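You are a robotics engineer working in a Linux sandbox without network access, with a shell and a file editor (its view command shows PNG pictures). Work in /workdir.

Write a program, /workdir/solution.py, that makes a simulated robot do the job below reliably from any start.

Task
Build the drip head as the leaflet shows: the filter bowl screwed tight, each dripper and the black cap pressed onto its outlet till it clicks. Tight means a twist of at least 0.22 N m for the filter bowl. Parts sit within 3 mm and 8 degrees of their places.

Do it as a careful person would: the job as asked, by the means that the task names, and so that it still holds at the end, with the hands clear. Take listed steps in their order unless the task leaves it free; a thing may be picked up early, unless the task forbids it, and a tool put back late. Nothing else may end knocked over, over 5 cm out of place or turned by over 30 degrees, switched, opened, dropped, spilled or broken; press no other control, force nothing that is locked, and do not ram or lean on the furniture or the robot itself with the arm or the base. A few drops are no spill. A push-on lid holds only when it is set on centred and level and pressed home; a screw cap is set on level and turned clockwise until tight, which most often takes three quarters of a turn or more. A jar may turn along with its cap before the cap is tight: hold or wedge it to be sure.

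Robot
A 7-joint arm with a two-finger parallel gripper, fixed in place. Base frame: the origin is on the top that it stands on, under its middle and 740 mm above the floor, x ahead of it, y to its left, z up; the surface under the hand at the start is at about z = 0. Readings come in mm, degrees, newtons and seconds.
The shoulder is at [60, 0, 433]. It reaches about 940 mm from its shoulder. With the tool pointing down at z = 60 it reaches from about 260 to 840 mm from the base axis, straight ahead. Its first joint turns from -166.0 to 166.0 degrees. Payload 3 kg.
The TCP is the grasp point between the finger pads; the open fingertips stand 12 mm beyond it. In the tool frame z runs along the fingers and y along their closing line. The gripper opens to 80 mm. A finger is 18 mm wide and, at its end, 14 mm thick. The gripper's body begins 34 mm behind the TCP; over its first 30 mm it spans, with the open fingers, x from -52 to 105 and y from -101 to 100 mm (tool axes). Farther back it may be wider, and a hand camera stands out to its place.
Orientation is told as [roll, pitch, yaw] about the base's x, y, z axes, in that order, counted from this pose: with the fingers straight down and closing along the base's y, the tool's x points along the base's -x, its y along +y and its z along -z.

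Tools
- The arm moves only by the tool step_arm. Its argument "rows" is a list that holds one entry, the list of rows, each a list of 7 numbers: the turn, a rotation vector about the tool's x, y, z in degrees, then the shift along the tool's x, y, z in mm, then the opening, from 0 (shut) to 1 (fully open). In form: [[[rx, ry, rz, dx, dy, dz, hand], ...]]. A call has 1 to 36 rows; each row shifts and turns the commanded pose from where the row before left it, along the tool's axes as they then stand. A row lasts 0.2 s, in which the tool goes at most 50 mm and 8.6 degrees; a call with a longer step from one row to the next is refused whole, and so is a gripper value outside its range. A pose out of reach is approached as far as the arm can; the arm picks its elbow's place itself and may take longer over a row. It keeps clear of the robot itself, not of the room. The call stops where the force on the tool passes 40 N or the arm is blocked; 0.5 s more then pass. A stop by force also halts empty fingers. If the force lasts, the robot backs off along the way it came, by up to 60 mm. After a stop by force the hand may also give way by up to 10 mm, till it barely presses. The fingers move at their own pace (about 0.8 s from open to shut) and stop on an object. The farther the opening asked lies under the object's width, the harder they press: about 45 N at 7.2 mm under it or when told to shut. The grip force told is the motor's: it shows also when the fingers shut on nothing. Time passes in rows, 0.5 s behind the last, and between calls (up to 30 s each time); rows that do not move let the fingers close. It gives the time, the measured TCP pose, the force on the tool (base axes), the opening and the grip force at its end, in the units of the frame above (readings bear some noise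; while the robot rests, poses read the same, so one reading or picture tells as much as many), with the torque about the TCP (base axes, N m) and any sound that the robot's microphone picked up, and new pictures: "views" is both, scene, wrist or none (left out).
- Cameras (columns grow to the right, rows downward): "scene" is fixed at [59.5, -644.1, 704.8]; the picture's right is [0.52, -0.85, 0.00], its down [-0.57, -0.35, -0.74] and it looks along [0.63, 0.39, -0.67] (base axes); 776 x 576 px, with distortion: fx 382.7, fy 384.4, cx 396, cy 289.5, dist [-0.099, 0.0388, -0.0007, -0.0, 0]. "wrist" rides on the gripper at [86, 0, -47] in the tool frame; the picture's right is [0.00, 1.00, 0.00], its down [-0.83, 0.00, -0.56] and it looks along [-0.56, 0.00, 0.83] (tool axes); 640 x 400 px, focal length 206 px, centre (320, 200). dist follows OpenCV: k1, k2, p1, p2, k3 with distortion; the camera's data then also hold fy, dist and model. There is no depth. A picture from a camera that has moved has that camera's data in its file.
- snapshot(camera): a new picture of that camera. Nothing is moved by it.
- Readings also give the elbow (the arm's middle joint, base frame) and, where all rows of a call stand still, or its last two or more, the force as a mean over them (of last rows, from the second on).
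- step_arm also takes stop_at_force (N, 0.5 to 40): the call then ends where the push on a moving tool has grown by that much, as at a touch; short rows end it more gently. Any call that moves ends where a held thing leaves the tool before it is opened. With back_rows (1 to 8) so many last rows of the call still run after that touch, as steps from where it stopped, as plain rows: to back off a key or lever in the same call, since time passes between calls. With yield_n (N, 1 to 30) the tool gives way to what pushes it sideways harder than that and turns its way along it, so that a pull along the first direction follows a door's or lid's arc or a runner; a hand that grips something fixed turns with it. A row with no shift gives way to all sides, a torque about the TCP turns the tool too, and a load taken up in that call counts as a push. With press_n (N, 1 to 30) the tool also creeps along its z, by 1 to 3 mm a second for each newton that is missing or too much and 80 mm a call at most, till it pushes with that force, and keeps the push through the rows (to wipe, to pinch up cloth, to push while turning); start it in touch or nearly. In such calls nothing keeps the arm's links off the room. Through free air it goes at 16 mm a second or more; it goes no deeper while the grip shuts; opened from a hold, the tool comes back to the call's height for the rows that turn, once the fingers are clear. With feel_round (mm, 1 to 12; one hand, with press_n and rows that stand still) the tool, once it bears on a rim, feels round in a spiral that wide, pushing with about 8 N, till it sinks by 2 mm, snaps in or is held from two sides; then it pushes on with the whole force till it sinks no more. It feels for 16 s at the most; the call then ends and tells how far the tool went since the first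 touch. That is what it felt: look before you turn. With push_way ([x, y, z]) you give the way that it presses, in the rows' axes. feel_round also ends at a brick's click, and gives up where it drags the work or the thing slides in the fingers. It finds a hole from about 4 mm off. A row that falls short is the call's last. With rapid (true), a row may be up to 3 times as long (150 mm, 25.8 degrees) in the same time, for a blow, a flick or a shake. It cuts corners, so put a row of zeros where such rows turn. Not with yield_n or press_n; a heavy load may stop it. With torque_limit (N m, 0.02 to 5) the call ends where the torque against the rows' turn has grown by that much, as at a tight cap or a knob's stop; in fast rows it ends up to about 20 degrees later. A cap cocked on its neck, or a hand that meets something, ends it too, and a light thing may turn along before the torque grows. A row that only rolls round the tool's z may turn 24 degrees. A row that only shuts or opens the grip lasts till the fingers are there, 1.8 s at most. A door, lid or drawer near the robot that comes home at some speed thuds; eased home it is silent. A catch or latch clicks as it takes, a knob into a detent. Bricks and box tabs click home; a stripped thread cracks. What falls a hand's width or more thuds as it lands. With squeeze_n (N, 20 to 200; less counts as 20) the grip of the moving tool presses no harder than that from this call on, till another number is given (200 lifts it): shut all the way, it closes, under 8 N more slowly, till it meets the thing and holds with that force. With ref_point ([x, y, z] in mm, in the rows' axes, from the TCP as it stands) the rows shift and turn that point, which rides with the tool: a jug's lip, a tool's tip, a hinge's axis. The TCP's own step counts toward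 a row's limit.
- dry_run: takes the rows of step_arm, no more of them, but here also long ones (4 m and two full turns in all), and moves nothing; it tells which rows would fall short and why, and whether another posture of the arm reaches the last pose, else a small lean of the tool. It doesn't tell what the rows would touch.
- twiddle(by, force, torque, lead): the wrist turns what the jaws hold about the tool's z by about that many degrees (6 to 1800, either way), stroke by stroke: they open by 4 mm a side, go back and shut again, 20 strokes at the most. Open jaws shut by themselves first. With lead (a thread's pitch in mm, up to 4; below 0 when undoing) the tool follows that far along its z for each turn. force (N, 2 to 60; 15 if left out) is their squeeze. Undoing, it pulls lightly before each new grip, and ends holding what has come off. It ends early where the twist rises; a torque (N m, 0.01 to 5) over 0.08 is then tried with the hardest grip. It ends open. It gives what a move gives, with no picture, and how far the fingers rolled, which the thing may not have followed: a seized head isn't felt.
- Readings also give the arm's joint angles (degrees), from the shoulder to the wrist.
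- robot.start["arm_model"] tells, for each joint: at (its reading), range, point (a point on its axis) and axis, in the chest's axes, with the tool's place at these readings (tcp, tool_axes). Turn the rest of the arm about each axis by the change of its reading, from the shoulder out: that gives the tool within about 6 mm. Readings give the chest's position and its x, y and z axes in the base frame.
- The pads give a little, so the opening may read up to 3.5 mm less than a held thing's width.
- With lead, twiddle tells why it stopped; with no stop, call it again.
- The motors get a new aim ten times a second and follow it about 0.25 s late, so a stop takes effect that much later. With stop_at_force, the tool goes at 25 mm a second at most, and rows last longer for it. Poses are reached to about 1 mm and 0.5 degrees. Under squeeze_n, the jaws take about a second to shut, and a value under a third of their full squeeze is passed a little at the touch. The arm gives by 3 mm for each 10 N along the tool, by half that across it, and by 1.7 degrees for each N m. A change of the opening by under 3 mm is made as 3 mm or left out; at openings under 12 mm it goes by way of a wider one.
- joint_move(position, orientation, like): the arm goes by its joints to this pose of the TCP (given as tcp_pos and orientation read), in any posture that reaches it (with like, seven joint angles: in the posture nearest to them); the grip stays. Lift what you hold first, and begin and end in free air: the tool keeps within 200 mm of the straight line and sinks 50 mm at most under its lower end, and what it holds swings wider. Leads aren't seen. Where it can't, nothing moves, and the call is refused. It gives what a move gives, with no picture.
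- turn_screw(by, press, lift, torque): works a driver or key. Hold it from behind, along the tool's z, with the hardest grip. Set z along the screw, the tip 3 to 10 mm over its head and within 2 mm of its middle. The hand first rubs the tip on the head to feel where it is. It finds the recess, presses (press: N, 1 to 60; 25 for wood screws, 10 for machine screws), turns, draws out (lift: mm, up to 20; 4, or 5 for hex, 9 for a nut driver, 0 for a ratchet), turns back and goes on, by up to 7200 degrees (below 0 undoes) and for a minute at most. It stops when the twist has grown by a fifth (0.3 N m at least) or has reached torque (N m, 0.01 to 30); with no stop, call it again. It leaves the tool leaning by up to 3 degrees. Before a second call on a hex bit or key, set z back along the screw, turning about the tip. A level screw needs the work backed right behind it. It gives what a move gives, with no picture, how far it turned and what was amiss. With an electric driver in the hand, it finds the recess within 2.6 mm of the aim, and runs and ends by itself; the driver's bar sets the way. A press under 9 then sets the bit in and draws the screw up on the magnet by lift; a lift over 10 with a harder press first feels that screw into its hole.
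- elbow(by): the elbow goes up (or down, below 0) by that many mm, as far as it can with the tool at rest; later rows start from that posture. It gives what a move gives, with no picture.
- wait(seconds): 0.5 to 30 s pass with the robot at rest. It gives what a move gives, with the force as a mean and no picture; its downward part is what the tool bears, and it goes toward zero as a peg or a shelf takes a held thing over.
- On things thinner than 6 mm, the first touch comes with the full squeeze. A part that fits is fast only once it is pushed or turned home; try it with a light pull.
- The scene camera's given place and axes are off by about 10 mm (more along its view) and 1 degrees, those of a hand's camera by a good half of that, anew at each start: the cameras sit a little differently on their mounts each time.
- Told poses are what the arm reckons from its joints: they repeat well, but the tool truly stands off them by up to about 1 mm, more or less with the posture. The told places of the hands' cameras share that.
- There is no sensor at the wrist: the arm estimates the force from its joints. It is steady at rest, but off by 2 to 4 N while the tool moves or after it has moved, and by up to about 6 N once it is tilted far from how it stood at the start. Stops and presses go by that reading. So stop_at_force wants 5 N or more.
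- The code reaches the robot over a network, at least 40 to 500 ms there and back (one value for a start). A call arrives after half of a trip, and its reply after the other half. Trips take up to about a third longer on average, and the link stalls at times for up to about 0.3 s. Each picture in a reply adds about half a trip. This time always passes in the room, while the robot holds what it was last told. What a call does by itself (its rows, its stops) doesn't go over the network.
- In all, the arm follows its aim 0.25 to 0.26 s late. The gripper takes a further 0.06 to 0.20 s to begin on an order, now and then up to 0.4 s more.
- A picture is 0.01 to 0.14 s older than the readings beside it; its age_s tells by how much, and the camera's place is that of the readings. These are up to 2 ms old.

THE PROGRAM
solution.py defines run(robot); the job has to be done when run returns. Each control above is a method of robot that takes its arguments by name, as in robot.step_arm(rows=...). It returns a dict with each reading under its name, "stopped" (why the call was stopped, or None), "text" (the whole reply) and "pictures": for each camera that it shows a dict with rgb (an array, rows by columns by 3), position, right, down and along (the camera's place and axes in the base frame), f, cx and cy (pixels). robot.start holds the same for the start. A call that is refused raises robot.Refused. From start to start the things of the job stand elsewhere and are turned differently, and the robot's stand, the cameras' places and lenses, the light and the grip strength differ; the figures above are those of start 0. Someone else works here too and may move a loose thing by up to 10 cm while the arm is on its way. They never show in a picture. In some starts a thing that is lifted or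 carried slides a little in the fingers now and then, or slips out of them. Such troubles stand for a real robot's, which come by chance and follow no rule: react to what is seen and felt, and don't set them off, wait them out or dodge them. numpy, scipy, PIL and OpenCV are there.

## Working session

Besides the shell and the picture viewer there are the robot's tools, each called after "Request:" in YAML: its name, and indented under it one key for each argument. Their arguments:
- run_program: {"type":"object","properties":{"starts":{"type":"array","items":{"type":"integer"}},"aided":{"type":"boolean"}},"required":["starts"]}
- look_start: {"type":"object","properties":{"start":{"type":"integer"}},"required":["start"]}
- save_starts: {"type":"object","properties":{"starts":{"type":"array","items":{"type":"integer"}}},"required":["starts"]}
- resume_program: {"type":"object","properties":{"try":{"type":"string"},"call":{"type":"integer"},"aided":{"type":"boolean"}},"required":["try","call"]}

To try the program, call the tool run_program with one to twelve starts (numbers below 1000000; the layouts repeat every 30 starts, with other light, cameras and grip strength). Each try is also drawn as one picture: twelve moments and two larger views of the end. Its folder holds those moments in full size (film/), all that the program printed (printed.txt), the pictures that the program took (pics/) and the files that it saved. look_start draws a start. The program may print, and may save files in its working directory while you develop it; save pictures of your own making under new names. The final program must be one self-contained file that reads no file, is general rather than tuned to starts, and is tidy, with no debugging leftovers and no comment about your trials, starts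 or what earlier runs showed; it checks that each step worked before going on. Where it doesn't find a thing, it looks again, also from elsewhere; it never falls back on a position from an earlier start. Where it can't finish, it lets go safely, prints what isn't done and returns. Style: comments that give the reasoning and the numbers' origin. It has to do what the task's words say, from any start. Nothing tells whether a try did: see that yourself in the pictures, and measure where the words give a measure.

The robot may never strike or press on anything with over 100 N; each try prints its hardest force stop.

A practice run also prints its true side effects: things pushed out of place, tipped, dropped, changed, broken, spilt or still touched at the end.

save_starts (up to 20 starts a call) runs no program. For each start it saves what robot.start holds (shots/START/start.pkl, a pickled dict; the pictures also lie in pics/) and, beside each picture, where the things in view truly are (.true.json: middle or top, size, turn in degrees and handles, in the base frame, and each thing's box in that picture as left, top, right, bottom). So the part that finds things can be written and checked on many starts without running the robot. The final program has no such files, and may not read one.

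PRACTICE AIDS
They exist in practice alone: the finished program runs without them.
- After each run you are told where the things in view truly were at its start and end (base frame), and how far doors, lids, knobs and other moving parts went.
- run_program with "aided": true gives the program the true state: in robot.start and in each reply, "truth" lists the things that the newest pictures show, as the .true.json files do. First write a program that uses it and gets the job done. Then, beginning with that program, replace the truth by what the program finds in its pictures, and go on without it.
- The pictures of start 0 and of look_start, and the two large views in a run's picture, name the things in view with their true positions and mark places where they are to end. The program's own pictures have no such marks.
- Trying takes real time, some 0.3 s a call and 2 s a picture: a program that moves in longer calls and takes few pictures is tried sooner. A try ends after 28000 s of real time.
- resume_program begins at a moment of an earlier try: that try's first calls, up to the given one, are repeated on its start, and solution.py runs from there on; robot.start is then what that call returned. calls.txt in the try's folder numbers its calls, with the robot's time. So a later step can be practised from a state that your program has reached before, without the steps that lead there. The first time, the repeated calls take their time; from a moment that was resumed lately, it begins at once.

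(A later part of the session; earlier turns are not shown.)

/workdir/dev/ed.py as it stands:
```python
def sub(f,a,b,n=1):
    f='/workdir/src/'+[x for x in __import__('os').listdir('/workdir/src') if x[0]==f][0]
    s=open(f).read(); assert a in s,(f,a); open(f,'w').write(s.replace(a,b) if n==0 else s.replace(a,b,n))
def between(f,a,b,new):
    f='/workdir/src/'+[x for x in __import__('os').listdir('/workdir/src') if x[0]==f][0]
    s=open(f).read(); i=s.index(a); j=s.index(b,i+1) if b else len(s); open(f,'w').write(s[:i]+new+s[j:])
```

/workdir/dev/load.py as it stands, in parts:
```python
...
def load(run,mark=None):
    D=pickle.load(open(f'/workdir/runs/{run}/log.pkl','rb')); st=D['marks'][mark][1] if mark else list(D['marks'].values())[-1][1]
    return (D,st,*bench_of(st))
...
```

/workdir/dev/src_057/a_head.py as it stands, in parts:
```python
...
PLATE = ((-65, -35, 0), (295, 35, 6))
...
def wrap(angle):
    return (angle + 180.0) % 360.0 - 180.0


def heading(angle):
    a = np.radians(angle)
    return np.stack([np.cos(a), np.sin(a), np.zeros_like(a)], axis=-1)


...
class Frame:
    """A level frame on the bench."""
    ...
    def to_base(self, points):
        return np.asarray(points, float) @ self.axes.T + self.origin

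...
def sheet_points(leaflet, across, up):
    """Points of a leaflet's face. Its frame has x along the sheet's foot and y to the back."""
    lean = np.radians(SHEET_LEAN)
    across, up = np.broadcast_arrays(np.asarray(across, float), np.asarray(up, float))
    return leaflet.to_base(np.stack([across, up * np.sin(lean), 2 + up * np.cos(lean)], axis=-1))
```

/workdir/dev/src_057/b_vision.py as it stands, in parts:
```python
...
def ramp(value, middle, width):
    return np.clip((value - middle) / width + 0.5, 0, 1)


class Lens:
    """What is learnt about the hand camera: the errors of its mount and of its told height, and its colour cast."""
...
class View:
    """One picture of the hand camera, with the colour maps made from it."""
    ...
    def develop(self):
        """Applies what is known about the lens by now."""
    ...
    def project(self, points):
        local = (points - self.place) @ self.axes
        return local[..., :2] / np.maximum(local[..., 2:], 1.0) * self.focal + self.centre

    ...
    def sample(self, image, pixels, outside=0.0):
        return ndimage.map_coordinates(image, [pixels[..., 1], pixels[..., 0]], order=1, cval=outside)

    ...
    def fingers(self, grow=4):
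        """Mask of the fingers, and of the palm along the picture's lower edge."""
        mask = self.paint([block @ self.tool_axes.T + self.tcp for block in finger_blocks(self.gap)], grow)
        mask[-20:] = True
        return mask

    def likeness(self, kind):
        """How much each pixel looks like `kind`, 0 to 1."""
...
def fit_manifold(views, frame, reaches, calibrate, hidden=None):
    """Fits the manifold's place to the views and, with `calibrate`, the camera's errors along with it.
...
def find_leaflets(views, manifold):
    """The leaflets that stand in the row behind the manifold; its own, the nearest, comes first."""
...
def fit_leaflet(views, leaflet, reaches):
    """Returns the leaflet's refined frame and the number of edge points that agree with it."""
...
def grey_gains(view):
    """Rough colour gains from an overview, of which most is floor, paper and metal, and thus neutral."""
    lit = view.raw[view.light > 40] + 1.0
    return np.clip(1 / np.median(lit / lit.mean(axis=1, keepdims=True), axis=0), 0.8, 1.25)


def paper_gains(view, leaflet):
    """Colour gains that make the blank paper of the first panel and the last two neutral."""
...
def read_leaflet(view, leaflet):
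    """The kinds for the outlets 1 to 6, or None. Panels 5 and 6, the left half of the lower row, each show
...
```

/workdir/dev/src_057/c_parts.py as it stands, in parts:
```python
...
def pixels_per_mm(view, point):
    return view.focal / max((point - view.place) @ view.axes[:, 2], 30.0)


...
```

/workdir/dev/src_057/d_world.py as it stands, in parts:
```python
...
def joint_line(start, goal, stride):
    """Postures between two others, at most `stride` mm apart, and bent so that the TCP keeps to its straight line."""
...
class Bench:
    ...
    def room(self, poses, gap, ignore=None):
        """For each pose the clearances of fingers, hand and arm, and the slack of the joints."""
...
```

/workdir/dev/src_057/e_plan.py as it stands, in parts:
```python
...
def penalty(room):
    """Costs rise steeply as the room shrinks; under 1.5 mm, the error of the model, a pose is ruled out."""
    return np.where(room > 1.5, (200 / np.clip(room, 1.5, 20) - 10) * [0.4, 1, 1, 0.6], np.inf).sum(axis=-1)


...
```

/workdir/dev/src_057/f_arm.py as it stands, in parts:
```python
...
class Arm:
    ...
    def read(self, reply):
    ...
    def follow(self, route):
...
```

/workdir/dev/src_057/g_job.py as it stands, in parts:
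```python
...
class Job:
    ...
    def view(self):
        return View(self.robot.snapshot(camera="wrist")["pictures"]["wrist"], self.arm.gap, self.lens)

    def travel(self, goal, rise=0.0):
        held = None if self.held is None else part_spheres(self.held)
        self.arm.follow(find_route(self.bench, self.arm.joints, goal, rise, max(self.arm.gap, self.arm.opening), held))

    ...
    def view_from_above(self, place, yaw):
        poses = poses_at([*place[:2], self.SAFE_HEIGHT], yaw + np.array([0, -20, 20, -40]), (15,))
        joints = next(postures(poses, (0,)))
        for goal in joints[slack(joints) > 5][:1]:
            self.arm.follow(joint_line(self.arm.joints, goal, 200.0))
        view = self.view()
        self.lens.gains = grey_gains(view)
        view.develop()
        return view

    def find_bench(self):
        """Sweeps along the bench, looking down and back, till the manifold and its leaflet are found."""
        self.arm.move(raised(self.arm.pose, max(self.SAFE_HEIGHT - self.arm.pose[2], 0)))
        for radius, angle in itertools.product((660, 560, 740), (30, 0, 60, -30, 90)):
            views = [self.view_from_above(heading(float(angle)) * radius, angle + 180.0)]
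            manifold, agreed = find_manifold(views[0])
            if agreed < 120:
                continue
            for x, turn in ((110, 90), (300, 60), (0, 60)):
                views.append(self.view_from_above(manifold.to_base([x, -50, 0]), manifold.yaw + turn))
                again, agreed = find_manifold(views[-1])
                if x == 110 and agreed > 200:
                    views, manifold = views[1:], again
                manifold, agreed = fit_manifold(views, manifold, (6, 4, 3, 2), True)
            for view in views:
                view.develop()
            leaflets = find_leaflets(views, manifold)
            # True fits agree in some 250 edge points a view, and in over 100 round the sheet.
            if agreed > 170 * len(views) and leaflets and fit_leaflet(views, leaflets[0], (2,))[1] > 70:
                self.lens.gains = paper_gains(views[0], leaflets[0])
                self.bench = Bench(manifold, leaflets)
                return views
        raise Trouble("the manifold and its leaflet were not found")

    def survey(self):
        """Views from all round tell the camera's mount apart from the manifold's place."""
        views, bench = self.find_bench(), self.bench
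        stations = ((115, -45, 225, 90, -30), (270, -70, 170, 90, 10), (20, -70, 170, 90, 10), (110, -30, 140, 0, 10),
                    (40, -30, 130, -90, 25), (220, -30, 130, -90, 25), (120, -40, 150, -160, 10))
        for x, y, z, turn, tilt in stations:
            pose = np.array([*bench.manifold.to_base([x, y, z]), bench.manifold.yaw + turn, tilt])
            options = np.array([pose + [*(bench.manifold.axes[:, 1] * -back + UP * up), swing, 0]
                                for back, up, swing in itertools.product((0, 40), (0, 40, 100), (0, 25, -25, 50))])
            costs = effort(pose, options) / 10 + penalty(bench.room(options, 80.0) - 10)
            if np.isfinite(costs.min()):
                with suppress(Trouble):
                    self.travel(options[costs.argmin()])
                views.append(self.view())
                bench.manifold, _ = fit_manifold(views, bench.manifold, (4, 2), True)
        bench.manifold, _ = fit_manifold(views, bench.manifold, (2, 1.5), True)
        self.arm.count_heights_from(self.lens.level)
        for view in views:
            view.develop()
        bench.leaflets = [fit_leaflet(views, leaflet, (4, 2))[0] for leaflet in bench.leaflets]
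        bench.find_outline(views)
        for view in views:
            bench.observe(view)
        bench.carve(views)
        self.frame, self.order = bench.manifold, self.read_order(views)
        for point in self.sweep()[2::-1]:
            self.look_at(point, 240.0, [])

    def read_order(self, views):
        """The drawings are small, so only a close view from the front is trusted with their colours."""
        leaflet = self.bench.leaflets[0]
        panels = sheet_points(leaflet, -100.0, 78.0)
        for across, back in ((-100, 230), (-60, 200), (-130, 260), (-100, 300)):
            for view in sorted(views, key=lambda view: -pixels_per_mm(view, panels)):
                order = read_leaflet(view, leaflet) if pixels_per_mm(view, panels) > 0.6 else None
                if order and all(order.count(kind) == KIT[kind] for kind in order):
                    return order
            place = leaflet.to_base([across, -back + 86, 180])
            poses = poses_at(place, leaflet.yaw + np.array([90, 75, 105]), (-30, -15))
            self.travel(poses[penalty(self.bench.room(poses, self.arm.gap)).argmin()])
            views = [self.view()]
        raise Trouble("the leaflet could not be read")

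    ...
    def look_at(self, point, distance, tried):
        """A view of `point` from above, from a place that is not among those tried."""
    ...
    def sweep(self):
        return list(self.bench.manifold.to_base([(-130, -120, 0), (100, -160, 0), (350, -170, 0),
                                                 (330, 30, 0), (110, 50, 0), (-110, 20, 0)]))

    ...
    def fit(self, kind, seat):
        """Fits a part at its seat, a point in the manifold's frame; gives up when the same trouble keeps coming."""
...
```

View /workdir/dev/a.png

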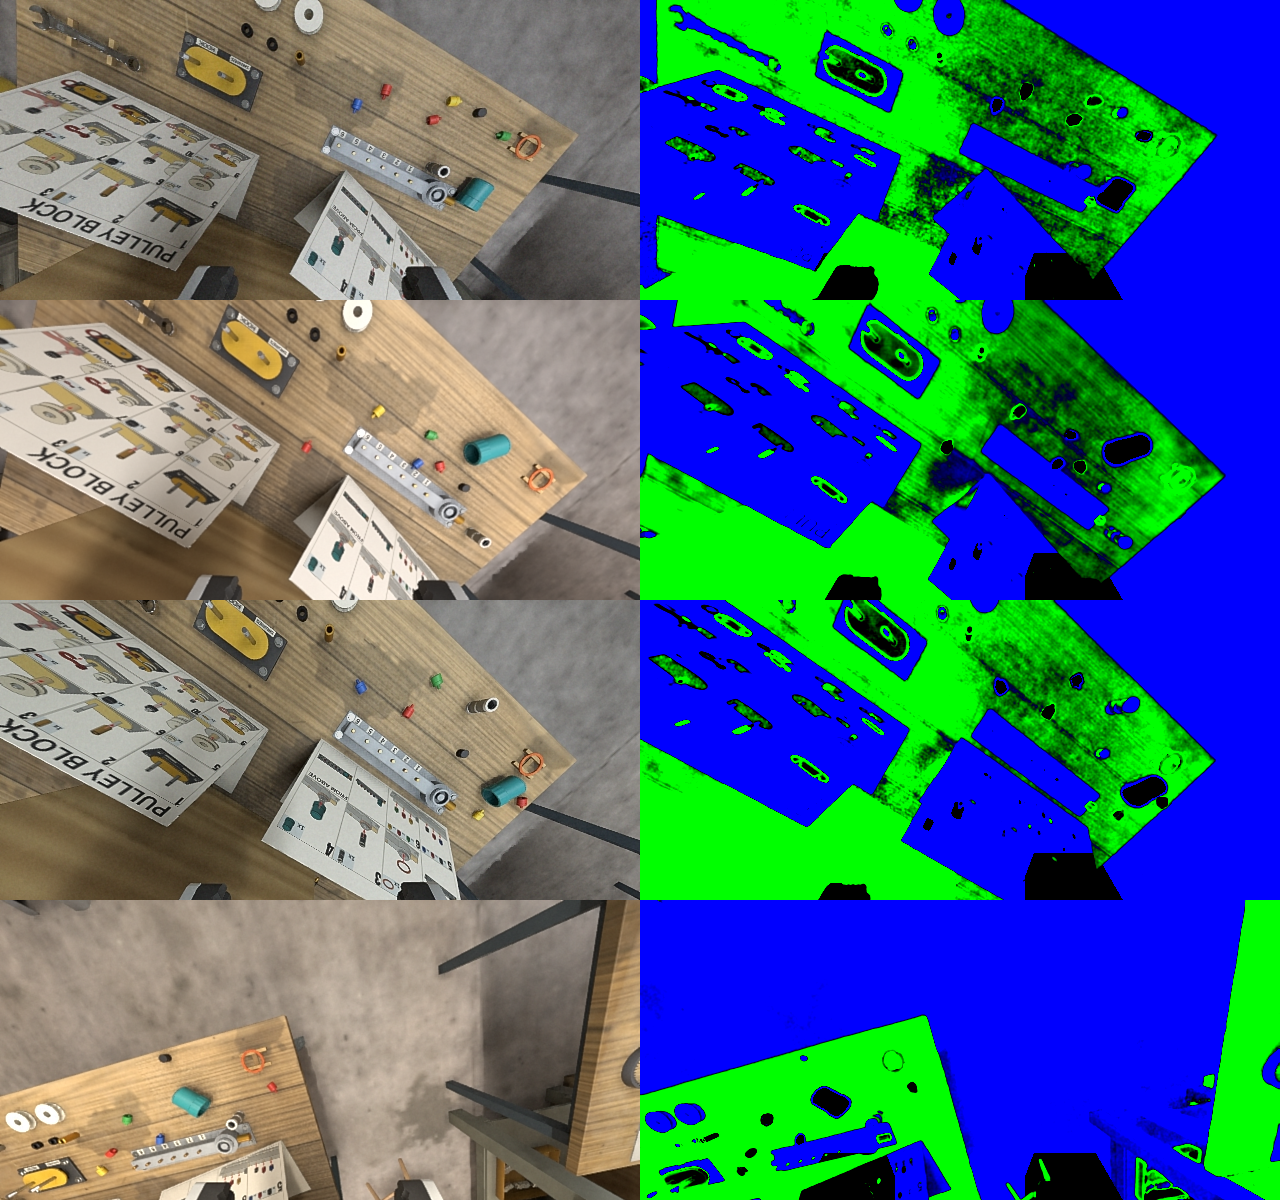

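```bash
cd /workdir; cat > dev/t64.py <<'EOF'
exec(open('/workdir/dev/common.py').read())
V=pickle.load(open('/workdir/dev/first_views.pkl','rb')); M=pickle.load(open('/workdir/dev/manifolds.pkl','rb'))
def gg(view,q):
    lit = view.rgb[view.light > 40] / view.lens.gains + 1
    tints = lit / lit.mean(axis=1, keepdims=True)
    warmth = tints[:, 0] - tints[:, 2]
    return np.clip(1 / np.median(tints[warmth <= np.quantile(warmth,q)], axis=0), 0.8, 1.25)
R={q:[] for q in (1,.7,.5,.35)}
for s,(run,pics) in V.items():
    vs=[View(dict(p,rgb=cv2.imread(p['file'])[...,::-1]),80,Lens()) for p in pics]
    if s==135: vs=vs[:2]
    ref=paper_gains(vs[1],Frame(*M[s%30][1][0]))
    for v in vs:
        for q in R: g=gg(v,q); R[q].append((g[2]-g[0]-ref[2]+ref[0],g[1]-ref[1]))
for q in R: print(q,np.nanpercentile(R[q],[0,2,25,50,75,98,100],axis=0).T.round(3).tolist())
EOF
python3 dev/t64.py 2>&1 | tail -4
```

```text
1 [[-0.012, 0.002, 0.016, 0.025, 0.034, 0.108, 0.149], [-0.007, -0.005, -0.001, 0.001, 0.004, 0.01, 0.012]]
0.7 [[-0.028, -0.02, -0.007, -0.0, 0.006, 0.026, 0.057], [-0.003, -0.0, 0.005, 0.007, 0.01, 0.015, 0.018]]
0.5 [[-0.04, -0.033, -0.02, -0.013, -0.007, 0.007, 0.043], [0.002, 0.005, 0.008, 0.01, 0.012, 0.015, 0.019]]
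0.35 [[-0.078, -0.055, -0.031, -0.023, -0.017, -0.004, 0.026], [-0.0, 0.004, 0.008, 0.01, 0.012, 0.015, 0.017]]
```

```bash
cd /workdir; cat > /tmp/e.py <<'EOF'
exec(open('/workdir/dev/ed.py').read())
between('b','def grey_gains(view):','def paper_gains','''def grey_gains(view):
    """Rough colour gains from an overview. Its less warm part is mostly floor, paper and metal, and thus neutral."""
    lit = view.rgb[view.light > 40] / view.lens.gains + 1
    tints = lit / lit.mean(axis=1, keepdims=True)
    warmth = tints[:, 0] - tints[:, 2]
    return np.clip(1 / np.median(tints[warmth <= np.quantile(warmth, 0.6)], axis=0), 0.8, 1.25)


''')
between('b','def find_manifold(view):','def sheet_edges','''def grey_strips(view):
    """Middles and headings of the three likeliest grey strips of the plate's size that have wood round them.
    A side without wood only lowers the score: the leaflet may stand right behind the plate."""
    cell, cells = 4.0, 280
    steps = (np.arange(cells) - cells / 2) * cell
    across, along = np.meshgrid(steps, steps)
    pixels = view.project(np.dstack([along + view.place[0], across + view.place[1], 0 * along + 12]))
    grey = ramp(-view.warmth / (view.value + 6), -0.08, 0.1) * (view.saturation < 0.35) * ~view.fingers(15)
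    maps, votes = [view.sample(np.float32(image), pixels) for image in (grey, view.likeness("wood"))], []
    for angle in np.arange(0.0, 180.0, 2.0):
        turn = cv2.getRotationMatrix2D((cells / 2, cells / 2), -angle, 1.0)
        strip, wood = (cv2.warpAffine(image, turn, (cells, cells)) for image in maps)
        strip, flank, end = cv2.blur(strip, (15, 89)), cv2.blur(wood, (3, 89)) + 0.3, cv2.blur(wood, (15, 3))
        score = (strip ** 2 * np.roll(flank, 12, axis=1) * np.roll(flank, -12, axis=1)
                 * (1 + np.roll(end, 49, axis=0) + np.roll(end, -49, axis=0)))
        for row, column in np.argwhere((score == cv2.dilate(score, np.ones((41, 21)))) & (score > 0.2)):
            middle = view.place * [1, 1, 0] + heading(angle) * steps[row] + heading(angle + 90) * steps[column]
            votes.append((score[row, column], middle, angle))
    strips = []
    for _, middle, angle in sorted(votes, key=lambda vote: -vote[0]):
        if len(strips) < 3 and all(np.linalg.norm(middle - other) > 50 for other, _ in strips):
            strips.append((middle, angle))
    return strips


def find_manifold(view):
    """The grey strip that has the manifold's edges. Things at its ends blur its length, so the edges
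    are fitted from several shifts and both ways round. Returns as fit_manifold."""
    frames = [Frame(*(middle - heading(yaw) * ((PLATE[0][0] + PLATE[1][0]) / 2 + shift))[:2], yaw)
              for middle, angle in grey_strips(view) for yaw in (angle, angle + 180) for shift in range(-45, 46, 15)]
    fits = [fit_manifold([view], frame, (6, 4, 3, 2), False) for frame in frames]
    return max(fits, key=lambda fit: fit[1], default=(None, 0))


''')
EOF
python3 /tmp/e.py; cat > dev/t65.py <<'EOF'
exec(open('/workdir/dev/common.py').read())
V=pickle.load(open('/workdir/dev/first_views.pkl','rb')); M=pickle.load(open('/workdir/dev/manifolds.pkl','rb'))
k=int(sys.argv[1]); R={}; t=time.time()
for s,(run,pics) in V.items():
    p=dict(pics[k],rgb=cv2.imread(pics[k]['file'])[...,::-1]); lens=Lens(); v=View(p,80,lens); lens.gains=grey_gains(v); v.develop()
    m=Frame(*M[s%30][0]); good=bad=0; rank=9
    for i,(middle,angle) in enumerate(grey_strips(v)):
        for yaw in (angle,angle+180):
            for shift in range(-45,46,15):
                f,a=fit_manifold([v],Frame(*(middle-heading(yaw)*(115+shift))[:2],yaw),(6,4,3,2),False)
                if np.linalg.norm(f.origin-m.origin)<32 and abs(wrap(f.yaw-m.yaw))<4: good=max(good,a); rank=min(rank,i)
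                else: bad=max(bad,a) if np.linalg.norm(f.to_base([115,0,0])-m.to_base([115,0,0]))>70 else bad; flip=a
                if a>=max(good,bad,R.get('top',0)): R['top']=a; R['ok']=np.linalg.norm(f.origin-m.origin)<32
    R.setdefault(s%30,[]).append((good,bad,rank,R.pop('ok',False))); R.pop('top',0)
print(k,round((time.time()-t)/len(V),1),' '.join('%d:%d/%d r%d%s'%(k,min(x[0] for x in r),max(x[1] for x in r),max(x[2] for x in r),'!'*sum(not x[3] for x in r)) for k,r in sorted(R.items())))
EOF
export OMP_NUM_THREADS=1; python3 dev/t65.py 0 & python3 dev/t65.py 1; wait
```

```text
0 1.2 0:238/76 r0 1:211/157 r0 2:264/85 r0 3:241/80 r0 4:228/65 r0 5:228/159 r0 6:231/54 r0 7:241/95 r0 8:260/61 r0 9:244/87 r0 10:197/69 r0 11:263/115 r0 12:216/61 r0 13:221/162 r0 14:245/80 r0 15:209/157 r0 16:219/92 r0 17:217/70 r0 18:257/69 r0 19:226/94 r0 20:250/155 r0 21:220/148 r0 22:270/60 r0 23:238/59 r0 24:267/63 r0 25:256/168 r0 26:237/65 r0 27:256/71 r0 28:267/153 r0 29:245/159 r0
1 1.2 0:255/86 r0 1:229/159 r0 2:259/76 r0 3:249/80 r0 4:209/72 r0 5:252/78 r0 6:243/72 r0 7:250/76 r0 8:266/148 r0 9:242/73 r0 10:220/75 r0 11:261/78 r0 12:197/77 r0 13:204/81 r0 14:259/83 r0 15:210/67 r0 16:242/75 r0 17:214/72 r0 18:237/75 r0 19:243/81 r0 20:230/79 r0 21:200/159 r0 22:267/77 r0 23:236/75 r0 24:260/77 r0 25:232/75 r0 26:246/80 r0 27:243/75 r0 28:253/159 r0 29:232/78 r0
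```

```bash
cd /workdir; cat > /tmp/e.py <<'EOF'
exec(open('/workdir/dev/ed.py').read())
sub('g','''            self.arm.follow(joint_line(self.arm.joints, goal, 200.0))
''','''            with suppress(Trouble):     # a view from short of the place may still do
                self.arm.follow(joint_line(self.arm.joints, goal, 200.0))
''')
sub('g','''        """Sweeps along the bench, looking down and back, till the manifold and its leaflet are found."""
''','''        """Sweeps along the bench, looking down and back, till the manifold and its leaflet are found.
        The strides are short, or the straight way between them would pass too near to the robot."""
''')
sub('g','(30, 0, 60, -30, 90)','(30, 60, 0, -30, 15, 75)')
sub('g','''        for point in self.sweep()[2::-1]:
            self.look_at(point, 240.0, [])
''','''        for point in self.sweep()[2::-1]:
            with suppress(Trouble):
                self.look_at(point, 240.0, [])
''')
sub('g','''            self.travel(poses[penalty(self.bench.room(poses, self.arm.gap)).argmin()])
''','''            with suppress(Trouble):
                self.travel(poses[penalty(self.bench.room(poses, self.arm.gap)).argmin()])
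''')
EOF
python3 /tmp/e.py; cat > dev/t66.py <<'EOF'
"""replays the survey on recorded pictures"""
exec(open('/workdir/dev/common.py').read())
import json
V=pickle.load(open('/workdir/dev/first_views.pkl','rb')); M=pickle.load(open('/workdir/dev/manifolds.pkl','rb'))
R={}
for s,(run,pics) in list(V.items())[int(sys.argv[1])::2]:
    if s==135: continue
    lens=Lens(); hi=[]; lo=[]
    for f in sorted(glob.glob(f'/workdir/runs/{run}/pics/*_wrist.json'))[1:18]:
        p=json.load(open(f)); p['rgb']=cv2.imread(f[:-4]+'png')[...,::-1]
        (hi if p['position'][2]>500 and not lo else lo).append(p)
    def mk(p):
        v=View(p,80,lens); lens.gains=grey_gains(v); v.develop(); return v
    hi=hi[-4:]; views=[mk(hi[0])]; manifold,a0=find_manifold(views[0])
    for x,p in zip((110,300,0),hi[1:]):
        views.append(mk(p))
        if x==110:
            again,agreed=find_manifold(views[-1])
            if agreed>200: views,manifold=views[1:],again
        manifold,agreed=fit_manifold(views,manifold,(6,4,3,2),True)
    for v in views: v.develop()
    L=find_leaflets(views,manifold); la=fit_leaflet(views,L[0],(2,))[1]; a1=agreed/len(views)
    lens.gains=paper_gains(views[0],L[0])
    for p in lo[:7]:
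        views.append(View(p,80,lens)); manifold,_=fit_manifold(views,manifold,(4,2),True)
    manifold,a2=fit_manifold(views,manifold,(2,1.5),True)
    for v in views: v.develop()
    l=fit_leaflet(views,L[0],(4,2))[0]; panels=sheet_points(l,-100.,78.)
    reads=[read_leaflet(v,l) for v in sorted(views,key=lambda v:-pixels_per_mm(v,panels)) if pixels_per_mm(v,panels)>.6]
    T=['blue','red','black','yellow','red','green']
    m=Frame(*M[s%30][0]); lt=Frame(*M[s%30][1][0])
    R[s]=(a0,a1,la,len(L),a2/len(views),np.linalg.norm(manifold.origin-m.origin),np.linalg.norm(l.origin-lt.origin),sum(r==T for r in reads),sum(bool(r) and r!=T for r in reads),lens.level)
pickle.dump(R,open(f'/tmp/r{sys.argv[1]}.pkl','wb'))
EOF
export OMP_NUM_THREADS=1; python3 dev/t66.py 0 & python3 dev/t66.py 1; wait; python3 - <<'EOF'
import pickle,numpy as np
R={**pickle.load(open('/tmp/r0.pkl','rb')),**pickle.load(open('/tmp/r1.pkl','rb'))}; S=np.array(list(R)); A=np.array(list(R.values()))
for i,n in enumerate('first perview leaflet nleaf final dm dl reads wrong level'.split()):
    o=np.argsort(A[:,i]); print(n,[(int(S[j]),round(float(A[j,i]),1)) for j in o[:4]],'med',np.median(A[:,i]).round(1),[(int(S[j]),round(float(A[j,i]),1)) for j in o[-3:]])
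EOF
```

```text
first [(100, 197.0), (75, 209.0), (121, 211.0), (72, 216.0)] med 264.0 [(54, 277.0), (112, 277.0), (87, 279.0)]
perview [(129, 257.7), (60, 260.0), (110, 261.3), (41, 262.3)] med 271.0 [(22, 273.3), (114, 273.7), (65, 273.7)]
leaflet [(131, 104.0), (60, 109.0), (103, 109.0), (45, 109.0)] med 124.0 [(58, 137.0), (72, 152.0), (111, 164.0)]
nleaf [(10, 2.0), (17, 2.0), (24, 2.0), (27, 2.0)] med 2.0 [(137, 2.0), (139, 2.0), (141, 2.0)]
final [(134, 231.2), (14, 245.0), (77, 246.1), (104, 246.6)] med 252.2 [(138, 255.2), (57, 255.5), (90, 256.0)]
dm [(122, 0.0), (133, 0.0), (140, 0.0), (128, 0.0)] med 0.7 [(69, 1.8), (82, 1.8), (77, 1.9)]
dl [(105, 0.0), (122, 0.0), (120, 0.0), (141, 0.0)] med 0.7 [(104, 2.5), (44, 2.6), (33, 3.3)]
reads [(27, 0.0), (5, 0.0), (1, 0.0), (19, 0.0)] med 1.0 [(96, 3.0), (101, 3.0), (100, 3.0)]
wrong [(10, 0.0), (17, 0.0), (24, 0.0), (27, 0.0)] med 0.0 [(137, 1.0), (131, 1.0), (112, 2.0)]
level [(73, -1.4), (39, -0.9), (134, -0.8), (40, -0.7)] med -0.1 [(28, 0.7), (2, 0.9), (83, 1.0)]
```

```bash
cd /workdir; python3 - <<'EOF'
s=open('/workdir/dev/t66.py').read()
s=s.replace("    if s==135: continue\n","    if s==135 or (OLD[s][7]>0 and OLD[s][8]==0): continue\n").replace("R={}\n","R={}; OLD={**pickle.load(open('/tmp/r0.pkl','rb')),**pickle.load(open('/tmp/r1.pkl','rb'))}\n")
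s=s[:s.index("    m=Frame(*M")]+'''    allv=[View(p,80,lens) for p in lo]
    def sh(r): return '-' if r is None else 'OK' if r==T else ''.join(x[0] if x!='black' else 'k' for x in r)
    print(s,' '.join('%d:%.2f%s'%(i,pixels_per_mm(v,panels),sh(read_leaflet(v,l))) for i,v in enumerate(allv[:10]) if .6<pixels_per_mm(v,panels)<1.6 and (read_leaflet(v,l) or i in (0,7))))
'''
open('/workdir/dev/t67.py','w').write(s)
EOF
export OMP_NUM_THREADS=1; (python3 dev/t67.py 0 & python3 dev/t67.py 1; wait) | sort -n | awk '$1>=60'
```

```text
60 7:0.68OK
62 7:0.70OK
63 0:0.61brkyrk 6:1.19OK 7:0.77-
64 0:0.73brkyrk 7:0.70brkyrk 8:0.77OK
65 7:0.70OK
66 0:0.65brkyrk 2:0.78OK 7:0.69-
67 0:0.61brkyrk 2:0.75OK 6:1.17OK 7:0.79-
68 0:0.71brkyrk 7:0.70OK
69 0:0.66OK 6:1.03krkyrg 7:0.73-
72 0:0.63brkyrk 7:0.72OK
73 7:0.68OK
74 7:0.68OK
79 7:0.69OK
80 0:0.73brkyrk 7:0.80-
81 7:0.69OK
82 7:0.69brkyrk 8:0.76OK
83 0:0.67brkyrk 6:1.10OK 7:1.03-
85 0:0.64brkyrk 7:0.69OK
86 7:0.69OK
87 0:0.61brkyrk 7:0.70OK
90 7:0.68OK
92 7:0.68OK
94 0:0.71brkyrk 7:0.69OK
102 7:0.66OK
103 7:0.68OK
104 7:0.69OK
109 7:0.69OK
112 0:0.60krkyrk 6:0.96kkkyrk 7:0.68OK
115 0:0.64brkyrk 7:0.69OK
116 7:0.67brkyrk 8:0.74OK
117 7:0.67OK
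120 7:0.68OK
122 7:0.68OK
128 0:0.69brkyrk 7:1.00-
131 0:0.64brkyrk 2:0.78OK 6:1.15OK 7:1.05-
133 7:0.72OK
134 7:0.69OK
137 0:0.71brkyrk 7:0.68brkyrk 8:0.75OK
138 0:0.62brkyrk 7:0.68brkyrk 8:0.75OK
139 6:1.03krkyrg 7:0.67brkyrk 8:0.74OK
141 7:0.69OK
```

```bash
cd /workdir; python3 - <<'EOF'
s=open('/workdir/dev/t66.py').read()
s=s[:s.index("    reads=[")]+'''    for i,p in enumerate(lo[:10]):
        v=View(p,80,lens)
        if not .6<pixels_per_mm(v,panels)<1.6: continue
        across, up = np.meshgrid(np.arange(-200.0, 0.0, 0.5), np.arange(56.0, 100.0, 0.5))
        pixels = v.project(sheet_points(l, across, up))
        if v.sample(v.fingers().astype(np.float32), pixels, 1.0).max() > 0.5: continue
        R[s,i]=(pixels_per_mm(v,panels),np.dstack([v.sample(v.rgb[..., c], pixels) for c in range(3)]),read_leaflet(v,l))
pickle.dump(R,open(f'/tmp/q{sys.argv[1]}.pkl','wb'))
'''
open('/workdir/dev/t68.py','w').write(s)
EOF
export OMP_NUM_THREADS=1; python3 dev/t68.py 0 & python3 dev/t68.py 1; wait; cat > dev/t69.py <<'EOF'
exec(open('/workdir/dev/common.py').read())
R={**pickle.load(open('/tmp/q0.pkl','rb')),**pickle.load(open('/tmp/q1.pkl','rb'))}
A=[];n=0;bad=[]
for k,(ppm,rgb,r) in R.items():
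    darkest=rgb.min(2); ink = darkest < 0.5 * np.percentile(darkest, 80, axis=0)
    ink = ndimage.binary_opening(ndimage.binary_closing(ink, iterations=2), np.ones((11, 11)))
    labels,count=ndimage.label(ink)
    if count!=6: n+=1; bad.append(k); continue
    row=[]
    for l in sorted(range(1,7),key=lambda i:np.nonzero(labels==i)[1].mean()):
        c=np.float32(np.median(rgb[labels==l],axis=0)); row.append(cv2.cvtColor(c[None,None],cv2.COLOR_RGB2HSV)[0,0])
    A.append(row)
A=np.array(A); print(len(A),n); A[:,[1,4],0]=wrap(A[:,[1,4],0])
for j in range(3): print(np.percentile(A[...,j],[0,5,50,95,100],axis=0).T.round(2 if j==1 else 0).tolist())
keys=bad[::max(len(bad)//9,1)][:9]+[(139,7),(139,8),(112,6),(141,7),(64,0),(66,2)]
ims=[cv2.putText(np.uint8(np.clip(R[k][1][::-1,:,::-1],0,255)).copy(),str(k),(3,12),0,.4,(255,0,255)) for k in keys]
while len(ims)%3: ims.append(0*ims[0])
cv2.imwrite('/workdir/dev/a.png',np.vstack([np.hstack(ims[i:i+3]) for i in range(0,len(ims),3)]))
EOF
python3 dev/t69.py
```

```text
199 1
[[224.0, 225.0, 230.0, 235.0, 239.0], [-3.0, -1.0, 2.0, 3.0, 4.0], [0.0, 4.0, 231.0, 350.0, 360.0], [38.0, 39.0, 41.0, 43.0, 44.0], [-2.0, -0.0, 2.0, 4.0, 6.0], [96.0, 104.0, 116.0, 127.0, 129.0]]
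[[0.21, 0.33, 0.41, 0.48, 0.53], [0.29, 0.42, 0.5, 0.53, 0.58], [0.0, 0.01, 0.03, 0.06, 0.1], [0.44, 0.49, 0.54, 0.59, 0.66], [0.4, 0.45, 0.51, 0.58, 0.64], [0.23, 0.27, 0.33, 0.4, 0.44]]
[[70.0, 87.0, 106.0, 122.0, 139.0], [70.0, 92.0, 114.0, 131.0, 152.0], [39.0, 51.0, 70.0, 86.0, 99.0], [57.0, 75.0, 120.0, 146.0, 173.0], [44.0, 57.0, 95.0, 125.0, 146.0], [32.0, 42.0, 70.0, 97.0, 116.0]]
```

```bash
cd /workdir && ls && wc -l src/*.py && grep -n "saturation" src/*.py
```

```text
dev
pics
runs
shots
solution.py
src
start0
   192 src/a_head.py
   353 src/b_vision.py
   253 src/c_parts.py
   360 src/d_world.py
   393 src/e_plan.py
   109 src/f_arm.py
   553 src/g_job.py
  2213 total
src/a_head.py:57:# Hue (middle, half width) and least saturation, which is that of a flat face in the lamp's glare.
src/b_vision.py:38:        self.saturation = self.chroma / (self.value + 6)    # the 6 keeps grain in the dark from counting
src/b_vision.py:82:                like = ramp(-abs(wrap(self.hue - hue)), -width, 6) * ramp(self.saturation, least, 0.16)
src/b_vision.py:84:                like = (ramp(-abs(self.hue - WOOD_HUE), -16, 6) * ramp(self.saturation, 0.15, 0.08)
src/b_vision.py:85:                        * ramp(-self.saturation, -0.58, 0.08))
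src/b_vision.py:87:                like = ramp(-self.saturation, -0.13, 0.08) * ramp(self.light, 75, 60)
src/b_vision.py:238:    grey = ramp(-view.warmth / (view.value + 6), -0.08, 0.1) * (view.saturation < 0.35) * ~view.fingers(15)
src/b_vision.py:350:        hue, saturation, _ = cv2.cvtColor(colour[None, None], cv2.COLOR_RGB2HSV)[0, 0]
src/b_vision.py:352:        order.append(tinted if saturation > 0.3 else "black")
```

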